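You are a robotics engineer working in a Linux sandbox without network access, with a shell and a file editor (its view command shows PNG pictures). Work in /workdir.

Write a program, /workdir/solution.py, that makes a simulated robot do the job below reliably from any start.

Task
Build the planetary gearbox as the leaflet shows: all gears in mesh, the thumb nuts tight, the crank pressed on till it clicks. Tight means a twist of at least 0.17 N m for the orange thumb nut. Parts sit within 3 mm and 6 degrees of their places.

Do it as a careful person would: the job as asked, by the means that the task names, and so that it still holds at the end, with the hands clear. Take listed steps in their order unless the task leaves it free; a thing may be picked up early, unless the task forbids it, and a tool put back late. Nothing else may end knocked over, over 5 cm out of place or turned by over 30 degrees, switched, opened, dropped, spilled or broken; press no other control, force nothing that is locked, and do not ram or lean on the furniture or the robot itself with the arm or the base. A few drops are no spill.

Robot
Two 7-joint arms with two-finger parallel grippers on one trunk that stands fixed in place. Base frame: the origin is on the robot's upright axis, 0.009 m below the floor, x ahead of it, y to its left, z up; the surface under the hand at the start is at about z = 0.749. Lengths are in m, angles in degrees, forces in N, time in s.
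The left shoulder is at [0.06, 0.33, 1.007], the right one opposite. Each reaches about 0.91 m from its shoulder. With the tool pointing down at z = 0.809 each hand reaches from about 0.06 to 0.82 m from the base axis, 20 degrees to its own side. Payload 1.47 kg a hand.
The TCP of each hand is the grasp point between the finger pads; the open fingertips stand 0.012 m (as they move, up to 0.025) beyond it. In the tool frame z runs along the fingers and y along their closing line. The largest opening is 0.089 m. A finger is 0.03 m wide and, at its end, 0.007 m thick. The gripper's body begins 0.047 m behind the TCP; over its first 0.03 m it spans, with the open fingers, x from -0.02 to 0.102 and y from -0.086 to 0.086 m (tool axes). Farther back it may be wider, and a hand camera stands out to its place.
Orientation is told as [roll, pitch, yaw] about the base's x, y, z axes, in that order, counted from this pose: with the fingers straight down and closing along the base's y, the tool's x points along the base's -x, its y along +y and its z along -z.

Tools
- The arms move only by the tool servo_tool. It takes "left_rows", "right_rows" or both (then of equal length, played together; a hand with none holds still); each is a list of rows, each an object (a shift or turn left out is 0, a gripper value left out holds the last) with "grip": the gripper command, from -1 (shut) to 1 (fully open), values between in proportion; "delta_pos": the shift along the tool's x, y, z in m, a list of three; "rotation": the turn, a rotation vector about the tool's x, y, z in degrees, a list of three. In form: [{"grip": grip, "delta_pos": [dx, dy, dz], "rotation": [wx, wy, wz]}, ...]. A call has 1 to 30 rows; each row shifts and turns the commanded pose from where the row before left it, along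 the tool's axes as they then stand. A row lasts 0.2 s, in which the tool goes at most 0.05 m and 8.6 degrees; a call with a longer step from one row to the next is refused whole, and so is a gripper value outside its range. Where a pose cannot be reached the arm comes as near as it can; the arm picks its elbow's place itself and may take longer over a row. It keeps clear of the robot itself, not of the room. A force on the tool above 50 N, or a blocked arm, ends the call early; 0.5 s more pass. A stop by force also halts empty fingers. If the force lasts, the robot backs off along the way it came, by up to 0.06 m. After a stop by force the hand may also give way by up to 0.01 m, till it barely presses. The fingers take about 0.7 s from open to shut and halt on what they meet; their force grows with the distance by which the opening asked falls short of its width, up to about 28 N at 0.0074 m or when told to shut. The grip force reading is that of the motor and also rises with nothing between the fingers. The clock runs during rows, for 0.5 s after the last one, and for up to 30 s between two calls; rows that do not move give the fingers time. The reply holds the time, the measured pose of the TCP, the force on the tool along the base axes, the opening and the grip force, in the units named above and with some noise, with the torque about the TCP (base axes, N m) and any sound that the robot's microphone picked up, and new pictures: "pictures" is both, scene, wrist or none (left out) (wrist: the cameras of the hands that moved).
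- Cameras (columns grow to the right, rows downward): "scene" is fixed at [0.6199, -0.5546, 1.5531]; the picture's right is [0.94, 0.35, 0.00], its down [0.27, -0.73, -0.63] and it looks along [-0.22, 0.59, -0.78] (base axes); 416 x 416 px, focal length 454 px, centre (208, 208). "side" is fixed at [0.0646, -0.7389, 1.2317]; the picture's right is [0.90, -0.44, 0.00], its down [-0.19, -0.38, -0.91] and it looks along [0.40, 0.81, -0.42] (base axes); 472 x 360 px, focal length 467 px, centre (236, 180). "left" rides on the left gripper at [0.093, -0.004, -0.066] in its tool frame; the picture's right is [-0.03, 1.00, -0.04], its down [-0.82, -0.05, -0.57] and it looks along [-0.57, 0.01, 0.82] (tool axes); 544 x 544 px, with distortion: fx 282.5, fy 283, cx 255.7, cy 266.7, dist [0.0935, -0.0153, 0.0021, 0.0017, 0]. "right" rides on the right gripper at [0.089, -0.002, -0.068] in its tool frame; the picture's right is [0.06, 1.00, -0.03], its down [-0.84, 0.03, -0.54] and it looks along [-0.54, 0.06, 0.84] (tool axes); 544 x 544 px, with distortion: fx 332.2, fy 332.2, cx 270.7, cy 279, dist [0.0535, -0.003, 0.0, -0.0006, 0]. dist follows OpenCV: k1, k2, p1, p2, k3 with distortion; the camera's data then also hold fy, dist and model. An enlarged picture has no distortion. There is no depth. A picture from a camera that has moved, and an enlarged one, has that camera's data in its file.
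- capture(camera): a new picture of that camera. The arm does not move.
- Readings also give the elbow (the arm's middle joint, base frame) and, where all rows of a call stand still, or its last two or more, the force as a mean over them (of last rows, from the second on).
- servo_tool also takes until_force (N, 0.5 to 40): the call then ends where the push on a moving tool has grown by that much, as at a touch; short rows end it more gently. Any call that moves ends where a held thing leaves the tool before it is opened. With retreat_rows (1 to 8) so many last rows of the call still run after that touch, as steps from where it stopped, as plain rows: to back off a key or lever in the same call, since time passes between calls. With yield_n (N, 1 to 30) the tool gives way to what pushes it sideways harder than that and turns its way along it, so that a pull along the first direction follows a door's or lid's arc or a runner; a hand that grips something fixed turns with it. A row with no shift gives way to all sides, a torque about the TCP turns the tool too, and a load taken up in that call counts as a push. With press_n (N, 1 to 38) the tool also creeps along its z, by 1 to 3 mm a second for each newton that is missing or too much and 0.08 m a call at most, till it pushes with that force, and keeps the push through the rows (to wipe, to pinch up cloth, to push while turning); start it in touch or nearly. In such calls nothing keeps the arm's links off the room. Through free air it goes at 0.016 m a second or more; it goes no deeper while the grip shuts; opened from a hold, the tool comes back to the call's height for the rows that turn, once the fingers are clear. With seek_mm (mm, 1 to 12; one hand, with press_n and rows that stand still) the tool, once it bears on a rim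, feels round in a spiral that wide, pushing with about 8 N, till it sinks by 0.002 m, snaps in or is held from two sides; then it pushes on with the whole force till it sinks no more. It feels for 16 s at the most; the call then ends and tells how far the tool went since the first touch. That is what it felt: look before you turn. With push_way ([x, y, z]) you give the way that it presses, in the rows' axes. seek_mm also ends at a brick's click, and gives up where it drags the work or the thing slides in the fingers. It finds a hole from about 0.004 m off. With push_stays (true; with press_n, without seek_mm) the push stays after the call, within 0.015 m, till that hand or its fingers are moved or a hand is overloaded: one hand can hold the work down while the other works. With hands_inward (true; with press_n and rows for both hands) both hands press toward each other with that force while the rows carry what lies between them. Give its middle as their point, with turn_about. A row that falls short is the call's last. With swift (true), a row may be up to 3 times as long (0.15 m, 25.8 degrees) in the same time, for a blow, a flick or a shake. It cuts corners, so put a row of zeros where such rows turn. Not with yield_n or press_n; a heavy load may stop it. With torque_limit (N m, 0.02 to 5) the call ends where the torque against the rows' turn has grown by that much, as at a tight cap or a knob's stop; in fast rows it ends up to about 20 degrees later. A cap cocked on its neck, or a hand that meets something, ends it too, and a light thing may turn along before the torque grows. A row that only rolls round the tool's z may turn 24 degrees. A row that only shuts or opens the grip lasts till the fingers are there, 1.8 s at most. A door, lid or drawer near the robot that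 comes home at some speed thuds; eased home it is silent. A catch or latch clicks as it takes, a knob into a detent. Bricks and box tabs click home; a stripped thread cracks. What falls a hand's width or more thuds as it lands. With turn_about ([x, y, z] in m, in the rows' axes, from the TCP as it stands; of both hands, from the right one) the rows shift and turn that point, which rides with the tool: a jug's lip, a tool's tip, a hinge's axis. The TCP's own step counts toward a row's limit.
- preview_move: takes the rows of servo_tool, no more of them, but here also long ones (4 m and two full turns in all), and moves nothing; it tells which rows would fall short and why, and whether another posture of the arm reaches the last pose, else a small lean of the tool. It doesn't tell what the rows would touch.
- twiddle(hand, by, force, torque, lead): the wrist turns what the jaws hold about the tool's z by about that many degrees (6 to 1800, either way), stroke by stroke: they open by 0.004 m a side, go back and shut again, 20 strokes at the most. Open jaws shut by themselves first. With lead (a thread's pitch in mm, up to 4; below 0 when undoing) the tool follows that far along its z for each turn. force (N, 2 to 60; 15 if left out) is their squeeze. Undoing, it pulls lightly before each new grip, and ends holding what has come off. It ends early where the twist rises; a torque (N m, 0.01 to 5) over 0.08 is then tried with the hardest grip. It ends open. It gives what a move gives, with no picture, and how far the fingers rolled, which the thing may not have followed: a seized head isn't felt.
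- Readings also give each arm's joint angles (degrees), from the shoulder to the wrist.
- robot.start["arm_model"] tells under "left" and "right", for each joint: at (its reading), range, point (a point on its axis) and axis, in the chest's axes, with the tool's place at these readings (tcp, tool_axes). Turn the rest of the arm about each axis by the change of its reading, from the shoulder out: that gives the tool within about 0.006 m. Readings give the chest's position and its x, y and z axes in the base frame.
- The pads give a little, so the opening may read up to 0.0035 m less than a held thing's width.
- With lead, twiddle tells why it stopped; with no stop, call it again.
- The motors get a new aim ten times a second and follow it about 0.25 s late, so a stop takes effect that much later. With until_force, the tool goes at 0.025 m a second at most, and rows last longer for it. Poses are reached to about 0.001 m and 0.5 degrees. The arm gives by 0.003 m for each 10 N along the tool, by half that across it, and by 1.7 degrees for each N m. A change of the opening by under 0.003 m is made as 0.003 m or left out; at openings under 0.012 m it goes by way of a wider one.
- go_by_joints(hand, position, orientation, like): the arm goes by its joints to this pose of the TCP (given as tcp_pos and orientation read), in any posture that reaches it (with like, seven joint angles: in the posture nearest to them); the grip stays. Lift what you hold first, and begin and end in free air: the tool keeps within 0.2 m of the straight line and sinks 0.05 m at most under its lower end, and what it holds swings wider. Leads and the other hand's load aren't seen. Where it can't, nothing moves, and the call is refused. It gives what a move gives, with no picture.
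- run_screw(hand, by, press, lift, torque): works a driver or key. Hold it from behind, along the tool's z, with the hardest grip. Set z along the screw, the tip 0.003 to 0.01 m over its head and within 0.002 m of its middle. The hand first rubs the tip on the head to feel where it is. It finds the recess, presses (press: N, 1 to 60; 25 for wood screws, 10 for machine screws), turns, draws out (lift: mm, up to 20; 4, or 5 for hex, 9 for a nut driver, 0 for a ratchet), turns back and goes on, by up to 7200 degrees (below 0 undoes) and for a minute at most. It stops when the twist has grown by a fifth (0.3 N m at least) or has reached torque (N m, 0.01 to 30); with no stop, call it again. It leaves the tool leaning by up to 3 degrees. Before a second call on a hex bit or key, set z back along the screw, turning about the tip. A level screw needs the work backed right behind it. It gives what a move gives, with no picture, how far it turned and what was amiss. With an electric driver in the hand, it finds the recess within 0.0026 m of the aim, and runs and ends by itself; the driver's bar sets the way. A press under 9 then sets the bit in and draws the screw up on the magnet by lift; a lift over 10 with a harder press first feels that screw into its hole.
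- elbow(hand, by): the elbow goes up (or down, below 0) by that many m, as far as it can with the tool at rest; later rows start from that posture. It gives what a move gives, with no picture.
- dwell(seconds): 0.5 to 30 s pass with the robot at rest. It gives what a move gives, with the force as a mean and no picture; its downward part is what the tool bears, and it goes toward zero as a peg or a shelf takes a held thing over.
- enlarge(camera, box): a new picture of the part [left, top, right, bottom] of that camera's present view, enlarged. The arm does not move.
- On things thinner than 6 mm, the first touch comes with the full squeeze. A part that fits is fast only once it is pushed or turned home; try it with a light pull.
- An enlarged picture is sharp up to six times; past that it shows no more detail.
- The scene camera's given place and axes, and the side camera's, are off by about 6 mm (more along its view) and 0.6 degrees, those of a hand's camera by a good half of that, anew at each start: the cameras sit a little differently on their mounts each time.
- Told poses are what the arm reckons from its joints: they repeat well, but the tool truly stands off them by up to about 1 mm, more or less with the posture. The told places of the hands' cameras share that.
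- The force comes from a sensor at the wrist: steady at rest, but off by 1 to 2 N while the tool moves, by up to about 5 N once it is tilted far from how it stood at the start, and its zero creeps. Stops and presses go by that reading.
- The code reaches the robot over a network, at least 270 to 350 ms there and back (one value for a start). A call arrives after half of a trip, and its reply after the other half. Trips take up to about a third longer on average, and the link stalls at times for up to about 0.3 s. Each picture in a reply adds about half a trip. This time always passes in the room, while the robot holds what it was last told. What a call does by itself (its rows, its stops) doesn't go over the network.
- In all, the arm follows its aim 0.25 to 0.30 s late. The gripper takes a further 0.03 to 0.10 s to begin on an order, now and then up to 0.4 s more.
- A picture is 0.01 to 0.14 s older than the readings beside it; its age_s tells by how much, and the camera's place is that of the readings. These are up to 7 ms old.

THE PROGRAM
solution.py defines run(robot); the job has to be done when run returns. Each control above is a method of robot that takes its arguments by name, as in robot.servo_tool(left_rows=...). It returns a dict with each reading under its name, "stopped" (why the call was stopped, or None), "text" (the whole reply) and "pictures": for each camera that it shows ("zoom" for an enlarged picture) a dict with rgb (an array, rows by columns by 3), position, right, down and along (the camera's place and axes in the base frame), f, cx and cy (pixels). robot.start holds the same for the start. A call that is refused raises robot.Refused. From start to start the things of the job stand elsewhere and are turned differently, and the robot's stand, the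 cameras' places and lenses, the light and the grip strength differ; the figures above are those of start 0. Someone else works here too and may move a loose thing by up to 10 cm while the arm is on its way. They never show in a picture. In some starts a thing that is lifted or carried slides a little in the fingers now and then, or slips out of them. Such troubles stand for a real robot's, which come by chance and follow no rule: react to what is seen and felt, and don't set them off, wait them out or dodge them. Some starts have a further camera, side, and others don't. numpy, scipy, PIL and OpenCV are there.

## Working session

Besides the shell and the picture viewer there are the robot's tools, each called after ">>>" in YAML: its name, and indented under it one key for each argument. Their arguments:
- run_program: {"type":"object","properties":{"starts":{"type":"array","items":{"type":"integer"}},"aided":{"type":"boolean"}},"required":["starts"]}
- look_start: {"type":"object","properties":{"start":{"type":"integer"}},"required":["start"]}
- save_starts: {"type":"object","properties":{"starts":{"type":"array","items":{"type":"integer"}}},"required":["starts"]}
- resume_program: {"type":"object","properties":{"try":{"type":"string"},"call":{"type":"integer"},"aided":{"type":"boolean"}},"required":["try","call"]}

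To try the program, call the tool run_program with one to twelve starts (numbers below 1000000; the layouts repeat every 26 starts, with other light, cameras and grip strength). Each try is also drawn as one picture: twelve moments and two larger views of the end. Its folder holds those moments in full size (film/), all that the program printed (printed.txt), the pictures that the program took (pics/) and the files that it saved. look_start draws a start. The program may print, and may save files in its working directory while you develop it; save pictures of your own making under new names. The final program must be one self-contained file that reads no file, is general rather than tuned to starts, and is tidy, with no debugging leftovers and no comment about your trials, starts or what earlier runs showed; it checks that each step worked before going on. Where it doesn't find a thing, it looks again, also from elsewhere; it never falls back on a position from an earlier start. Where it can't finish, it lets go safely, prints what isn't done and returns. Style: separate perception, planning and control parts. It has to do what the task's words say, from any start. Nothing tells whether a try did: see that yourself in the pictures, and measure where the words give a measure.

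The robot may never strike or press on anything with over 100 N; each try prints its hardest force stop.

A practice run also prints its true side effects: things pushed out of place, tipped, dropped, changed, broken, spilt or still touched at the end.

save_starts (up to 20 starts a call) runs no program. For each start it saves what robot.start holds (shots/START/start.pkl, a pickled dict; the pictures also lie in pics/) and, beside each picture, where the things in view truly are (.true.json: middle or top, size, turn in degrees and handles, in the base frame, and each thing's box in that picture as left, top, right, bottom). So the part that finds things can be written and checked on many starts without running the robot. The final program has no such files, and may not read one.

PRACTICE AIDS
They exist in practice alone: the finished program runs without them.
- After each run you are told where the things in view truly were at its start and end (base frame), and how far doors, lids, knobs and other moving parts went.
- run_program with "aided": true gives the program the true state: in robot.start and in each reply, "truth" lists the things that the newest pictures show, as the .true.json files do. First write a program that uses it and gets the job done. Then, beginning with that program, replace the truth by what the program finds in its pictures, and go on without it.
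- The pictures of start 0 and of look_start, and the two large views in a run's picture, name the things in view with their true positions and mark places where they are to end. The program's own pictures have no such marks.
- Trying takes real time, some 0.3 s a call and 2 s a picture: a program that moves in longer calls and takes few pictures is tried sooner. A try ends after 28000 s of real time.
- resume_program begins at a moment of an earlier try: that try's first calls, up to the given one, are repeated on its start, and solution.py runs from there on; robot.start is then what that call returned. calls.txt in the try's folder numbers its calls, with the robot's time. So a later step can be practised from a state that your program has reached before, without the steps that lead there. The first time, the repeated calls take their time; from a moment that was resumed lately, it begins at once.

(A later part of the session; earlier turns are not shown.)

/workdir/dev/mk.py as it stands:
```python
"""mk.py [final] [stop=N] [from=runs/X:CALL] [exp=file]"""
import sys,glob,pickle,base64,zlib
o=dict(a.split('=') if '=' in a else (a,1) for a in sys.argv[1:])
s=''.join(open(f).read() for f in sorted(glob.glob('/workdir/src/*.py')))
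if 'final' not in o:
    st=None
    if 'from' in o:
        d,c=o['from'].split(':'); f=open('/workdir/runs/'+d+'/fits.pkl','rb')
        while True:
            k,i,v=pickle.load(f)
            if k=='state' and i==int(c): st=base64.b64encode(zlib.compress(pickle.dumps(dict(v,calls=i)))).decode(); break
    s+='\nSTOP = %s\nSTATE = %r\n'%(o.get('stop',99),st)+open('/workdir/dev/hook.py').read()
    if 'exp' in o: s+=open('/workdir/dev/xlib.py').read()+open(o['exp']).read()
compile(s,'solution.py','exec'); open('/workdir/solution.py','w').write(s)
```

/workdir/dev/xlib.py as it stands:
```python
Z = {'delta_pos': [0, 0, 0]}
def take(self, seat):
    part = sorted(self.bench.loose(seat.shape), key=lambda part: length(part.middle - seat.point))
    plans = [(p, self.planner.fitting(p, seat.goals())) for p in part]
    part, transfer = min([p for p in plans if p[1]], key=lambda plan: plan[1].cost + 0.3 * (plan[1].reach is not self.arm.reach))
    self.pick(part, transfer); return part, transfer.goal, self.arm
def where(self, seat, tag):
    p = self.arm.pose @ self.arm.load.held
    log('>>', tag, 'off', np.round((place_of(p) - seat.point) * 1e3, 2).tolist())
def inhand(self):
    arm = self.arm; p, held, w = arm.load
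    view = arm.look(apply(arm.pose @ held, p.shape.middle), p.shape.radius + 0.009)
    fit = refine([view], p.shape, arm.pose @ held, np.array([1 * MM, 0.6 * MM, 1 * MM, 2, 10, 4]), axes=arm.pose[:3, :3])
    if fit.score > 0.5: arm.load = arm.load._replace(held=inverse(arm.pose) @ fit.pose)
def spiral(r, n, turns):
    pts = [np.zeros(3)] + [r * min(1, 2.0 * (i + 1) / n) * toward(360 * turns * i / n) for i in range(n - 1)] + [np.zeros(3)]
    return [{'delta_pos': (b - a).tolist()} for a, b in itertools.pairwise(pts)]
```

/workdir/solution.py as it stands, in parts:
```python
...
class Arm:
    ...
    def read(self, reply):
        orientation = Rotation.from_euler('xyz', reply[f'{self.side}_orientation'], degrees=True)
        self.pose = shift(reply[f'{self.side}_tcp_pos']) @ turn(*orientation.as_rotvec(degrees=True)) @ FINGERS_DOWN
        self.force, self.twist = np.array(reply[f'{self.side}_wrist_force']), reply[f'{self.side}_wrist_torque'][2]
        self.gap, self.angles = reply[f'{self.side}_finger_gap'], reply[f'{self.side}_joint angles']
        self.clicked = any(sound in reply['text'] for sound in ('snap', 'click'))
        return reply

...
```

```bash
cd /workdir && ls runs | tail -15; ls runs/053_start123; W=200 dev/L 053_123 725 800 "." | head -90
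```

```text
052_start33
052_start42
052_start94
053_start115
053_start116
053_start117
053_start118
053_start119
053_start121
053_start122
053_start123
053_start124
053_start33
053_start68
053_start94
calls.txt
film
film.png
fits.pkl
log.txt
pics
printed.txt
solution.py
725 fit crank (594.7 -258.6 0.3 y100.3 t0.1) d [0.4 -0. 0.2] dy0.9 s0.89
725 INSERT seat:crank[496.7 27.3 70.1] 90.2711
726 r 10 [517.7 -33.6 123.7] [0.1 -0.3 -88.3] F [0.8 -0.5 0.1] g0.0 @9: the held thing left the tool
726 SETBACK the crank has left the fingers
726 SEARCH
726 SEARCH_GEARBOX
726 LOOK_ROUND [0.5 0. 0.8] 0.1150 ((-110, 0), (0, 20), (0, 0), (110, 0))
727 r 22 [515.6 -6. 211.6] [-0.2 0.1 109.3] F [0.5 -0.6 0.4] g0.0
729 r 15 [475. 17. 213.9] [0. 20.1 -140.6] F [0.7 0.1 0.3] T0.05 g0.0
731 r 3 [522.3 56.8 211.] [0. -0.1 -140.6] F [0.8 0. -0.1] g0.0
733 r 15 [462.4 40.6 211.5] [0.3 -0.1 -30.6] F [0.7 -0.4 0.3] g0.0
733 UNWIND
734 r 28 [659.8 -330.6 380.9] [-0.1 40.1 180.] F [0.9 0.1 -0.3] g0.0
735 go_by r 0 {'position': [0.75, -0.3302, 1.1500000000000001], 'orientation': [0.0, 40.00000000000001, 180.0], 'like': [0, 20, 0, 85, 0, 35, 0]} [750.5 -330.3 410.7] [-0.1 40. -179.9] F [0.9 -0.3 0.3
736 r 22 [462.7 41.7 211.8] [-0.2 -0.3 -30.8] F [1. -0.6 0.3] g0.0
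737 FIND_GEARBOX
738 fit bridge (497.6 27.8 56.2 y10.9 t0.0) d [-0.1 0.1 0.] dy-0.1 s0.95
738 fit [728, 730, 732, 737] crank (516.4 -0.4 19.5 y-30.7 t80.4) d [17.1 -8.7 -5.2] dy117.6 s0.03
738 fit [728, 730, 732, 737] crank (513.0 21.2 11.1 y-112.9 t85.6) d [0.5 2.9 -7.5] dy13.1 s0.00
738 fit [728, 730, 732, 737] crank (509.8 12.4 22.0 y-122.2 t75.4) d [-3.6 -3.8 0.8] dy3.8 s0.23
738 fit [728, 730, 732, 737] crank (476.1 7.0 -0.9 y20.5 t54.0) d [0. 0. 0.] dy0.0 s0.00
738 fit [728, 730, 732, 737] crank (500.1 -11.2 24.7 y94.1 t13.9) d [-0.1 1.4 2.7] dy-4.5 s0.21
738 fit [728, 730, 732, 737] crank (507.5 10.7 25.0 y-89.4 t69.3) d [-0.9 0.2 0.6] dy6.7 s0.34
738 fit [728, 730, 732, 737] crank (524.8 14.0 5.2 y-101.7 t59.9) d [-4.3 7.3 9.4] dy6.3 s0.15
738 fit [728, 730, 732, 737] crank (486.1 2.3 2.2 y-48.7 t70.6) d [-3. 6. 6.9] dy-5.2 s0.20
738 fit [728, 730, 732, 737] crank (495.0 -16.5 18.2 y93.1 t32.9) d [-2.2 -1. -0.9] dy13.1 s0.27
738 fit [728, 730, 732, 737] crank (492.1 9.5 -5.5 y-50.2 t84.8) d [-8.2 3.4 3.] dy3.8 s0.03
738 fit [728, 730, 732, 737] crank (500.0 -1.0 -14.6 y-35.5 t84.6) d [-12.7 -11.7 -0.8] dy33.9 s0.23
738 fit [728, 730, 732, 737] crank (497.3 -12.9 23.1 y73.6 t26.1) d [0.2 0.7 1.1] dy-25.0 s0.18
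738 fit [728, 730, 732, 737] crank (519.2 7.9 2.4 y178.7 t87.6) d [-1.3 4.5 -13.2] dy-1.3 s0.00
738 fit [728, 730, 732, 737] crank (522.5 13.9 20.4 y123.9 t58.4) d [-1.2 3. -1.1] dy-1.1 s0.07
738 fit [728, 730, 732, 737] crank (523.9 3.6 11.9 y-154.4 t82.9) d [-0.6 0.7 -0.5] dy36.0 s0.20
738 fit [728, 730, 732, 737] crank (524.5 13.3 17.0 y109.3 t54.6) d [-1.6 2.5 -2.1] dy-10.4 s0.06
738 fit [728, 730, 732, 737] crank (507.4 10.5 25.5 y-88.6 t70.1) d [-0.1 -0.2 0.4] dy0.7 s0.37
738 fit [728, 730, 732, 737] crank (495.0 -16.4 19.2 y92.4 t33.1) d [0. 0.1 1.] dy-0.7 s0.22
738 fit [728, 730, 732, 737] crank (507.6 -8.2 -25.6 y-36.2 t88.3) d [7.6 -7.3 -11.] dy-0.6 s0.45
738 fit [728, 730, 732, 737] crank (499.4 7.0 51.2 y49.9 t37.4) d [-1. 0.6 0.9] dy-7.8 s0.17
738 fit [728, 730, 732, 737] crank (525.2 -3.2 9.6 y-92.6 t68.1) d [1.9 3.1 2.2] dy-4.7 s0.13
738 fit [728, 730, 732, 737] crank (500.1 -14.5 8.3 y-43.4 t72.0) d [-2.5 -0.4 0.7] dy7.2 s0.15
738 fit [728, 730, 732, 737] crank (492.3 16.7 0.1 y20.7 t63.0) d [0.8 -7.6 -9.2] dy32.4 s0.14
738 fit [728, 730, 732, 737] crank (504.4 19.1 18.7 y-97.3 t57.9) d [-2.4 -1. -4.1] dy2.5 s0.20
738 fit [728, 730, 732, 737] crank (503.2 16.1 44.1 y-101.1 t2.7) d [-0.5 0.6 1.] dy-1.1 s0.25
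738 fit [728, 730, 732, 737] crank (502.4 -18.1 37.3 y71.0 t89.1) d [-1.1 0.7 0.8] dy-1.0 s0.23
738 fit [728, 730, 732, 737] crank (503.7 -16.1 48.0 y-87.8 t72.5) d [-0.6 0.7 -1.7] dy-5.6 s0.23
738 fit [728, 730, 732, 737] crank (539.8 2.1 43.1 y-130.1 t70.1) d [-0.2 -0.1 -2.4] dy2.3 s0.16
738 fit [728, 730, 732, 737] crank (506.5 -7.7 41.8 y99.2 t85.9) d [-2.3 -0.4 -3.] dy9.2 s0.13
738 fit [728, 730, 732, 737] crank (545.3 7.2 33.7 y-129.8 t82.7) d [-0.8 -0.6 -4.4] dy-3.8 s0.14
738 fit [728, 730, 732, 737] crank (505.2 -4.4 50.6 y47.5 t52.9) d [-1.4 0.4 0.3] dy-10.2 s0.13
738 fit [728, 730, 732, 737] crank (506.0 17.2 48.4 y-113.1 t47.1) d [-1.5 2.3 -2.7] dy-6.4 s0.14
738 fit [728, 730, 732, 737] crank (506.6 17.5 49.5 y-133.7 t40.9) d [0.1 1. -1.5] dy-0.5 s0.16
738 fit [728, 730, 732, 737] crank (513.3 1.6 52.3 y-59.1 t53.1) d [-1. 0.8 1.] dy-5.6 s0.19
738 fit [728, 730, 732, 737] crank (526.7 -4.0 23.2 y125.0 t47.6) d [0.4 -1.6 0.5] dy-1.5 s0.04
738 fit [728, 730, 732, 737] crank (503.0 16.1 45.3 y-101.1 t3.9) d [-0.2 -0. 1.2] dy0.0 s0.23
738 fit [728, 730, 732, 737] crank (502.3 -18.1 37.1 y70.6 t89.1) d [-0.1 0. -0.2] dy-0.5 s0.23
738 fit [728, 730, 732, 737] crank (504.0 -16.1 47.8 y-84.8 t71.9) d [0.3 0.1 -0.2] dy3.0 s0.17
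738 fit [728, 730, 732, 737] crank (523.0 30.7 17.6 y180.0 t90.0) d [0. 0. 0.] dy0.0 s0.00
738 fit [728, 730, 732, 737] crank (513.6 28.6 20.8 y45.5 t85.5) d [-4.8 -7.5 2.4] dy-8.5 s0.23
738 fit [728, 730, 732, 737] crank (533.9 39.2 15.1 y82.8 t82.4) d [15.6 2.9 -5.3] dy39.3 s0.08
738 fit [728, 730, 732, 737] crank (511.1 34.4 21.7 y24.6 t86.8) d [1. -0.3 2.1] dy-155.4 s0.25
738 fit [728, 730, 732, 737] crank (512.8 38.6 21.0 y51.4 t76.4) d [-0.2 -1.1 -2.4] dy-8.9 s0.00
738 fit [728, 730, 732, 737] crank (507.2 41.5 19.8 y4.7 t65.8) d [0.5 -0.2 -3.7] dy-23.3 s0.63
738 fit [728, 730, 732, 737] crank (508.7 40.5 18.3 y-20.1 t78.7) d [2.1 -0.7 -3.4] dy-12.5 s0.71
738 fit [728, 730, 732, 737] crank (490.5 18.9 19.4 y-47.6 t72.0) d [0. 0. 0.] dy0.0 s0.00
738 fit [728, 730, 732, 737] crank (505.4 38.7 12.3 y-48.1 t72.0) d [0. 0. 0.] dy0.0 s0.00
738 fit [728, 730, 732, 737] crank (501.1 38.3 8.6 y-34.0 t72.0) d [0. 0. 0.] dy0.0 s0.00
738 fit [728, 730, 732, 737] crank (507.6 41.1 20.3 y39.8 t66.3) d [0.8 -0.4 2.2] dy75.8 s0.41
738 fit [728, 730, 732, 737] crank (487.5 42.8 -6.4 y144.2 t89.6) d [-10.2 -3.7 8.8] dy-53.8 s0.08
738 fit [728, 730, 732, 737] crank (499.4 23.5 -18.7 y73.7 t72.0) d [-17.7 -14.5 -42.1] dy-29.6 s0.00
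738 fit [728, 730, 732, 737] crank (521.6 29.9 -0.1 y-42.0 t65.0) d [2.2 -10. -21.7] dy148.3 s0.00
738 fit [728, 730, 732, 737] crank (537.9 46.4 16.0 y-135.1 t24.1) d [-0.2 -0.3 -1.2] dy4.9 s0.21
738 fit [728, 730, 732, 737] crank (520.4 39.0 17.9 y-176.1 t72.0) d [0. 0. 0.] dy0.0 s0.00
738 fit [728, 730, 732, 737] crank (508.8 42.6 21.1 y-18.7 t82.3) d [0.1 2.1 2.8] dy1.4 s0.46
738 fit [728, 730, 732, 737] crank (507.6 41.1 19.8 y11.0 t64.4) d [0.4 -0.4 -0.] dy6.4 s0.53
738 fit [728, 730, 732, 737] crank (507.6 41.1 19.7 y34.9 t64.6) d [0. -0.1 -0.6] dy-4.9 s0.62
738 LOOK_ROUND [0.5 -0. 0.7] 0.1500 ((120, 0), (0, 0), (-120, 0))
738 SEARCH_ALL_OVER
738 SEARCH
738 LOOK_ROUND [0.5 0. 0.7] 0.1500 ((140, 20), (50, 0), (-50, 0), (-140, 0)
738 SEARCH_ALL_OVER
738 TAKE_OUT 
738 SHIFT_ANY [0.5 0. 0.8]
738 SETBACK the crank can not be got out of the gearbox
738 SEARCH_ALL_OVER
739 r 27 [400.1 -129.5 381.] [-0.1 20.1 179.9] F [0.7 0. 0.3] g0.0
741 fit crank (738.4 41.3 -1.8 y-97.1 t0.0) d [1.6 20.8 -1.8] dy-97.1 s0.28
741 fit crank (723.4 -0.1 9.6 y82.9 t87.8) d [-13.4 -35.6 -0.5] dy82.9 s0.31
741 fit crank (730.0 42.5 11.2 y-105.2 t88.9) d [-6.8 37. 1.2] dy-105.2 s0.31
742 fit crank (736.6 130.8 -3.1 y-142.6 t0.0) d [22.4 -2.2 -3.1] dy-142.6 s0.31
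742 fit crank (736.3 120.1 13.8 y-143.5 t87.2) d [22. -27.9 3.7] dy-143.5 s0.28
742 fit crank (704.8 106.7 11.5 y22.6 t89.7) d [-9.4 -11.3 1.5] dy22.6 s0.25
```

```bash
cd /workdir && W=170 dev/L 053_123 739 2000 "^[0-9]+ ([A-Z]|r |l |go_by)" | tail -70; cat runs/053_start123/printed.txt
```

```text
The gearbox is built.
```

View /workdir/runs/053_start123/film.png

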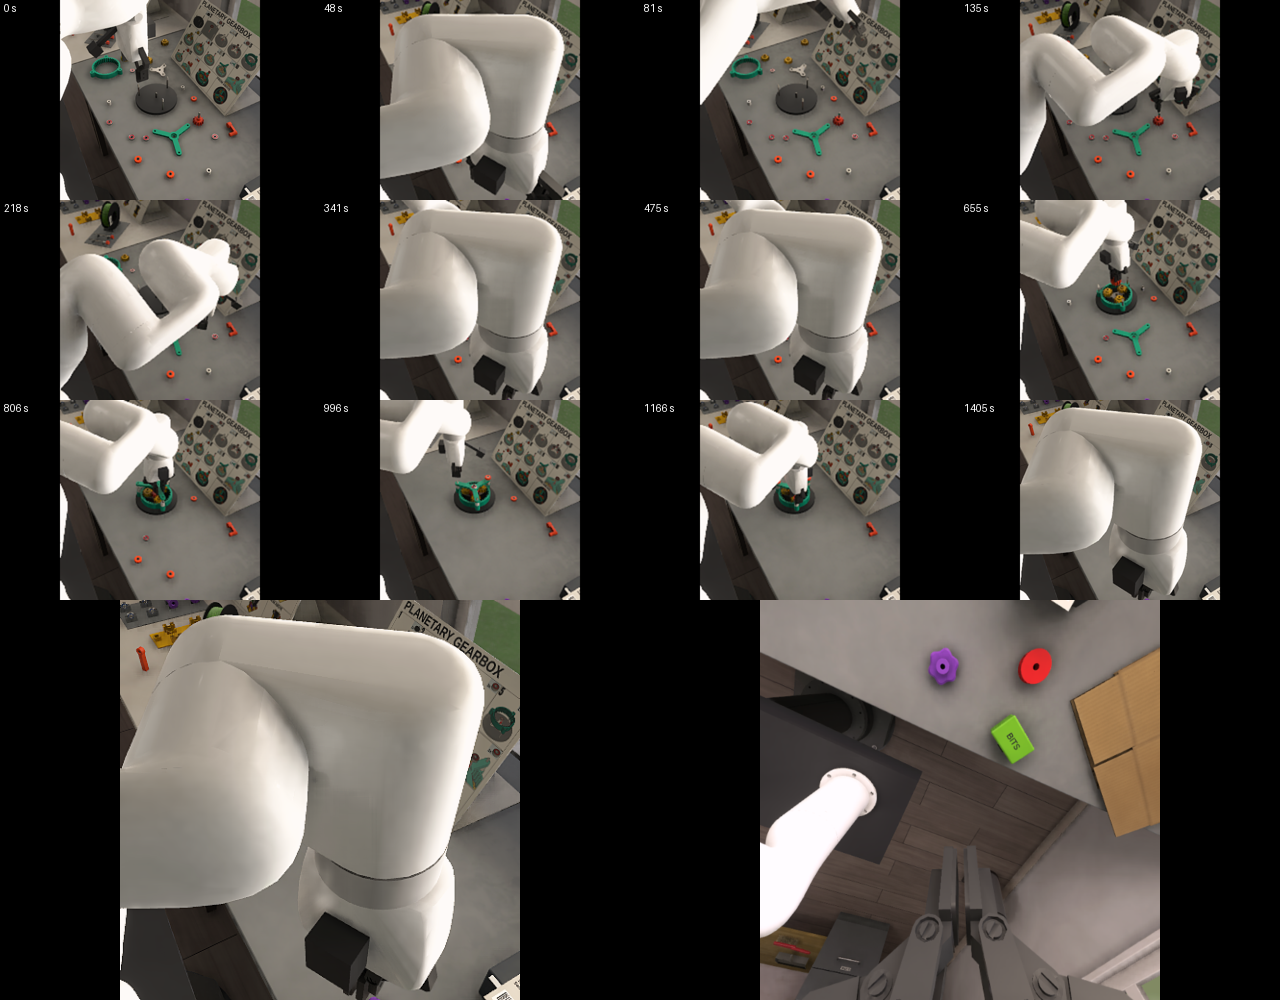

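```bash
cd /workdir && cat dev/L; grep -v " fit " runs/053_start123/log.txt | tail -60 | cut -c1-220; ls runs/053_start123/pics | tail -6
```

```text
#!/bin/bash
# L run from to [pattern]   (run: 027_start3 or 027_3)
d=${1/_start/_}; d=${d/_/_start}; [[ $d == *start* ]] || d="$d*"
awk -F/ -v a=${2:-0} -v b=${3:-99999} '($1+0>=a && $1+0<=b)' /workdir/runs/$d/log.txt | grep -E "${4:-.}" | grep -v "dwell" | sed -E 's#^([0-9]+)/[0-9]+ #\1 #; s/ +/ /g; s/\[ /[/g; s/ \]/]/g; s/servo //; s/ J [-0-9 ]+$//; s/stopped in row ([0-9]+) \([a-z]+ hand\)/@\1/; s/; the commanded pose is now the measured one//; s/\{.until_force.: ([0-9.]+)\}/uf\1/; s/ T-?0\.0[0-4]//; s/ gap/ g/; s/fit \[[0-9]+\]/fit/' | cut -c1-${W:-170}
736/1302      servo r 22  [462.7  41.7 211.8] [ -0.2  -0.3 -30.8] F [ 1.  -0.6  0.3] T0.01 gap0.0 J 15 18 32 100 -11 66 -99
737/1302 FIND_GEARBOX
738/1302 LOOK_ROUND [ 0.5 -0.   0.7] 0.1500 ((120, 0), (0, 0), (-120, 0))
738/1302 SEARCH_ALL_OVER
738/1302 SEARCH
738/1302 LOOK_ROUND [0.5 0.  0.7] 0.1500 ((140, 20), (50, 0), (-50, 0), (-140, 0)
738/1302 SEARCH_ALL_OVER
738/1302 TAKE_OUT 
738/1302 SHIFT_ANY  [0.5 0.  0.8]
738/1302 SETBACK the crank can not be got out of the gearbox
738/1302 SEARCH_ALL_OVER
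739/1340      servo r 27  [ 400.1 -129.5  381. ] [ -0.1  20.1 179.9] F [0.7 0.  0.3] T0.02 gap0.0 J -3 -35 28 125 8 68 22
744/1340 CONFIRM crank(546.9 -169.9 -0.7 y88.4 t0.0)
744/1340 LOOK_ROUND [ 0.5 -0.2  0.8] 0.0496 ((-50, 0), (50, 0))
745/1347      servo r 8  [ 521.7 -128.5  105.4] [ -0.1  -0.1 150.1] F [0.8 0.  1. ] T0.01 gap0.0 J -10 19 35 119 -15 47 64
747/1352      servo r 14  [ 529.3 -181.5  104.2] [   0.1    0.1 -110.1] F [ 0.8 -0.2  0.3] T0.02 gap0.0 J -33 22 53 121 -24 48 -35
748/1352 SEARCH
748/1352 LOOK_ROUND [0.5 0.  0.7] 0.1500 ((110, 0), (0, 0), (0, 20), (-110, 0))
748/1352 SEARCH_ALL_OVER
748/1352 PLACE seat:crank[496.6  27.4  70.1] None
748/1352 FETCH seat:crank[496.6  27.4  70.1]
748/1352 PICK crank(546.0 -170.1 0.0 y88.4 t0.0) T(R c0.6 open34 goal(496.6 27.4 70.1 y90.2 t0.0)) (546.0 -170.1 0.0 y88.4 t0.0)
748/1352 FIND_PART crank(546.0 -170.1 0.0 y88.4 t0.0) (546.0 -170.1 28.2 y88.4 t0.0)
749/1354      servo r 3  [ 538.3 -191.6  106.9] [  0.2   0.  -91.6] F [ 0.8 -0.6  0.3] T0.02 gap0.0 J -36 24 55 119 -26 49 -54
749/1354 UNWIND
750/1359      servo r 20  [ 659.2 -330.6  381.9] [ -0.1  39.8 179.6] F [ 0.6 -0.1  0.2] T0.04 gap0.0 J -80 -14 74 112 26 34 -18
751/1361      go_by r 0 {'position': [0.75, -0.3302, 1.1500000000000001], 'orientation': [0.0, 40.00000000000001, 180.0], 'like': [0, 20, 0, 85, 0, 35, 0]} [ 750.4 -329.9  410.8] [ -0.3  39.8 179.6] F [ 0.9 -0.2  0.3] T0
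752/1365      servo r 14  [ 539.1 -193.5  106.5] [  0.3  -0.4 -91.3] F [ 0.7 -0.5  0.7] T0.01 gap0.0 J -2 15 19 120 -8 46 -67
753/1365 CHECK_PLACE  crank(546.0 -170.1 0.0 y88.4 t0.0)
754/1367      servo r 1  [ 538.8 -193.9  106.7] [  0.3  -0.4 -91.5] F [ 0.7 -0.3  0.4] T0.01 gap34.1 J -2 15 19 120 -7 46 -67
755/1368      servo r 2  [ 546.1 -171.6   69. ] [  0.1  -0.1 -91.4] F [ 0.8 -0.5 -0.2] T0.01 gap34.1 J 1 22 18 118 -10 41 -63
756/1371      servo r 9 {'until_force': 4} [ 546.3 -171.8   27.4] [  0.1   0.  -91.4] F [ 0.6 -0.2 -0.1] T0.01 gap34.1 J 2 27 17 119 -13 36 -62
757/1372      servo r 1  [ 546.2 -172.    27.3] [  0.1   0.  -91.4] F [ 0.8 -0.3  0.3] T0.01 gap20.0 J 2 27 17 119 -13 36 -62
757/1372 FIND_LOAD [0.  0.  0.  0.3 0.3 4. ]
758/1372 INSERT seat:crank[496.6  27.4  70.1] 90.1995
759/1375      servo r 8  [496.9  23.8 135.7] [  0.   -0.5 -90.4] F [ 0.8 -0.6  0. ] T0.01 gap20.0 J 18 25 24 102 -12 56 -42
759/1375 FIND_LOAD
760/1375 FIND_GEARBOX
761/1375 FIND_PIN seat:crank[496.5  27.2  70.1]
763/1379      servo r 6 {'until_force': 5} [495.8  26.  111.9] [  0.6  -0.5 -90.4] F [ 0.6 -0.4  0.3] T0.01 gap20.0 J 19 27 23 104 -14 52 -41
764/1383      servo r 14 {'until_force': 2.2} [496.6  26.1  98. ] [  0.6  -0.5 -90.4] F [ 1.3 -0.7  0.5] T0.01 gap20.0 stopped in row 14 (right hand): TOUCH J 19 28 23 104 -15 51 -40
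764/1383 SUNK 0.1
764/1383 LET_GO
765/1384      servo r 1  [496.3  26.   97.7] [  0.6  -0.5 -90.4] F [ 0.6 -0.3  0.3] T0.01 gap27.3 J 19 28 23 104 -15 50 -40
765/1384 PRESS_HOME crank(497.1 27.0 70.2 y90.2 t0.3) seat:crank[496.5  27.2  70.1] (497.1 27.0 98.4 y90.2 t0.0)
766/1385      servo r 2  [496.7  26.5 113. ] [  0.3   0.1 -89.9] F [ 0.7 -0.4  0.1] T0.00 gap27.3 J 18 27 24 104 -13 52 -42
767/1387      servo r 2  [496.7  26.5 112.8] [  0.3   0.1 -89.9] F [ 0.7 -0.3  0.2] T0.00 gap0.0 J 18 27 24 104 -13 52 -42
768/1389      servo r 5 {'until_force': 2.2} [497.   26.7 109.5] [  0.3   0.1 -89.9] F [ 0.9 -0.7  0.7] T0.01 gap0.0 stopped in row 5 (right hand): TOUCH J 18 27 24 104 -14 52 -42
769/1390      servo r 1  [497.5  26.8 109.3] [ -0.1   0.  -89.9] F [-0.2 -0.9  6. ] T0.01 gap0.0 J 18 28 24 103 -13 52 -42
770/1391      servo r 1  [497.8  27.1 108.9] [  0.3   0.3 -89.4] F [-0.2 -1.1 11.4] T0.00 gap0.0 J 18 27 24 104 -14 52 -42
771/1392      servo r 1  [497.4  27.2 108.7] [  0.7   0.1 -89.8] F [ 0.6 -1.2 16.7] T0.00 gap0.0 J 19 27 24 104 -14 51 -42
772/1393      servo r 1  [497.8  27.1 107.4] [  0.3   0.1 -89.8] F [ 0.1 -1.7 19.3] T0.01 gap0.0 heard: snap J 18 27 24 104 -14 52 -42
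773/1396      servo r 5  [497.3  26.7 119.3] [ -0.2   0.1 -89.8] F [ 0.8 -0.4  0.2] T0.00 gap4.0 J 18 27 24 103 -13 54 -43
773/1396 INSPECT crank(497.1 27.0 70.1 y90.2 t0.3)
775/1398      servo r 3  [490.3   3.  177.5] [  0.3  -0.1 -89.8] F [ 0.8 -0.5  0.1] T0.01 gap4.0 J 15 18 25 104 -9 59 -46
776/1398 SEATED crank [ 1.3 -0.  -0.5] t0.6
776/1398 WITHDRAW
776/1398 PARK right
777/1404      servo r 21  [ 298.9 -500.5  381.1] [  -0.1    0.2 -150.1] F [ 0.9 -0.1  0.4] T0.03 gap4.0 J -18 -35 -11 122 -6 92 -58
777/1404 END wall 2515
826_zoom.json
826_zoom.png
838_zoom.json
838_zoom.png
840_zoom.json
840_zoom.png
```

```bash
cd /workdir && python3 dev/mk.py final && wc solution.py && python3 -c "import ast;ast.parse(open('solution.py').read())" && grep -nE "open\(|pickle|truth|hook|DEBUG|imwrite|\.save\(|start [0-9]|trial" solution.py; head -40 solution.py; tail -30 solution.py; rm -rf src_054; cp -r src src_054; cp solution.py final_054.py
```

```text
  2314  14203 119790 solution.py
1724:        def is_in_the_open(patch):
"""Builds the planetary gearbox of the leaflet with a two-armed robot.

The file has five parts: geometry and the models of the parts, perception (pictures to poses), planning
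(poses to grasps and paths), control (the arms) and the job itself (the leaflet's steps, each one checked).
Lengths are in metres and angles in degrees; only the models are written down in millimetres.
A pose is a 4 x 4 matrix, in the base frame unless its name says otherwise.
"""
import contextlib
import itertools
from collections import namedtuple
from functools import cached_property, lru_cache

import cv2
import numpy as np
from scipy.optimize import least_squares
from scipy.spatial import ConvexHull, cKDTree
from scipy.spatial.transform import Rotation

# ----------------------------------------------------------------------------------------------------------------
# Geometry
# ----------------------------------------------------------------------------------------------------------------

MM = 0.001
UP = np.array([0.0, 0.0, 1.0])
FINGERS_DOWN = np.diag([-1.0, 1.0, -1.0, 1.0])


def wrap(angle, period=360.0):
    return (angle + period / 2) % period - period / 2


def length(vectors):
    return np.linalg.norm(vectors, axis=-1)


def unit(vectors):
    return vectors / np.maximum(length(vectors), 1e-12)[..., None]


def heading(vector):
    def build(self):
        self.seat = next_seat(self.bench)
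        self.persist(self.draw_base_near)
        self.persist(self.gather)
        for _ in range(4 * sum(KIT.values())):
            self.persist(self.advance)
            if self.seat is None:
                return
        raise Setback('parts keep falling into the gearbox')

    def withdraw(self):
        """Sets down what the hand holds and takes it clear of the bench."""
        if self.arm.holding:
            self.persist(self.free_hand)
        self.arm.load = None
        self.park(self.arm)


def run(robot):
    builder = Builder(robot)
    try:
        builder.survey()
        builder.build()
        print('The gearbox is built.')
    except (Setback, robot.Refused) as reason:
        print(f'Stopped, because {reason}. Not built in: {builder.bench.left_over()}.')
    try:
        builder.withdraw()
    except (Setback, robot.Refused) as reason:
        print(f'The hand may not be clear, because {reason}.')
```

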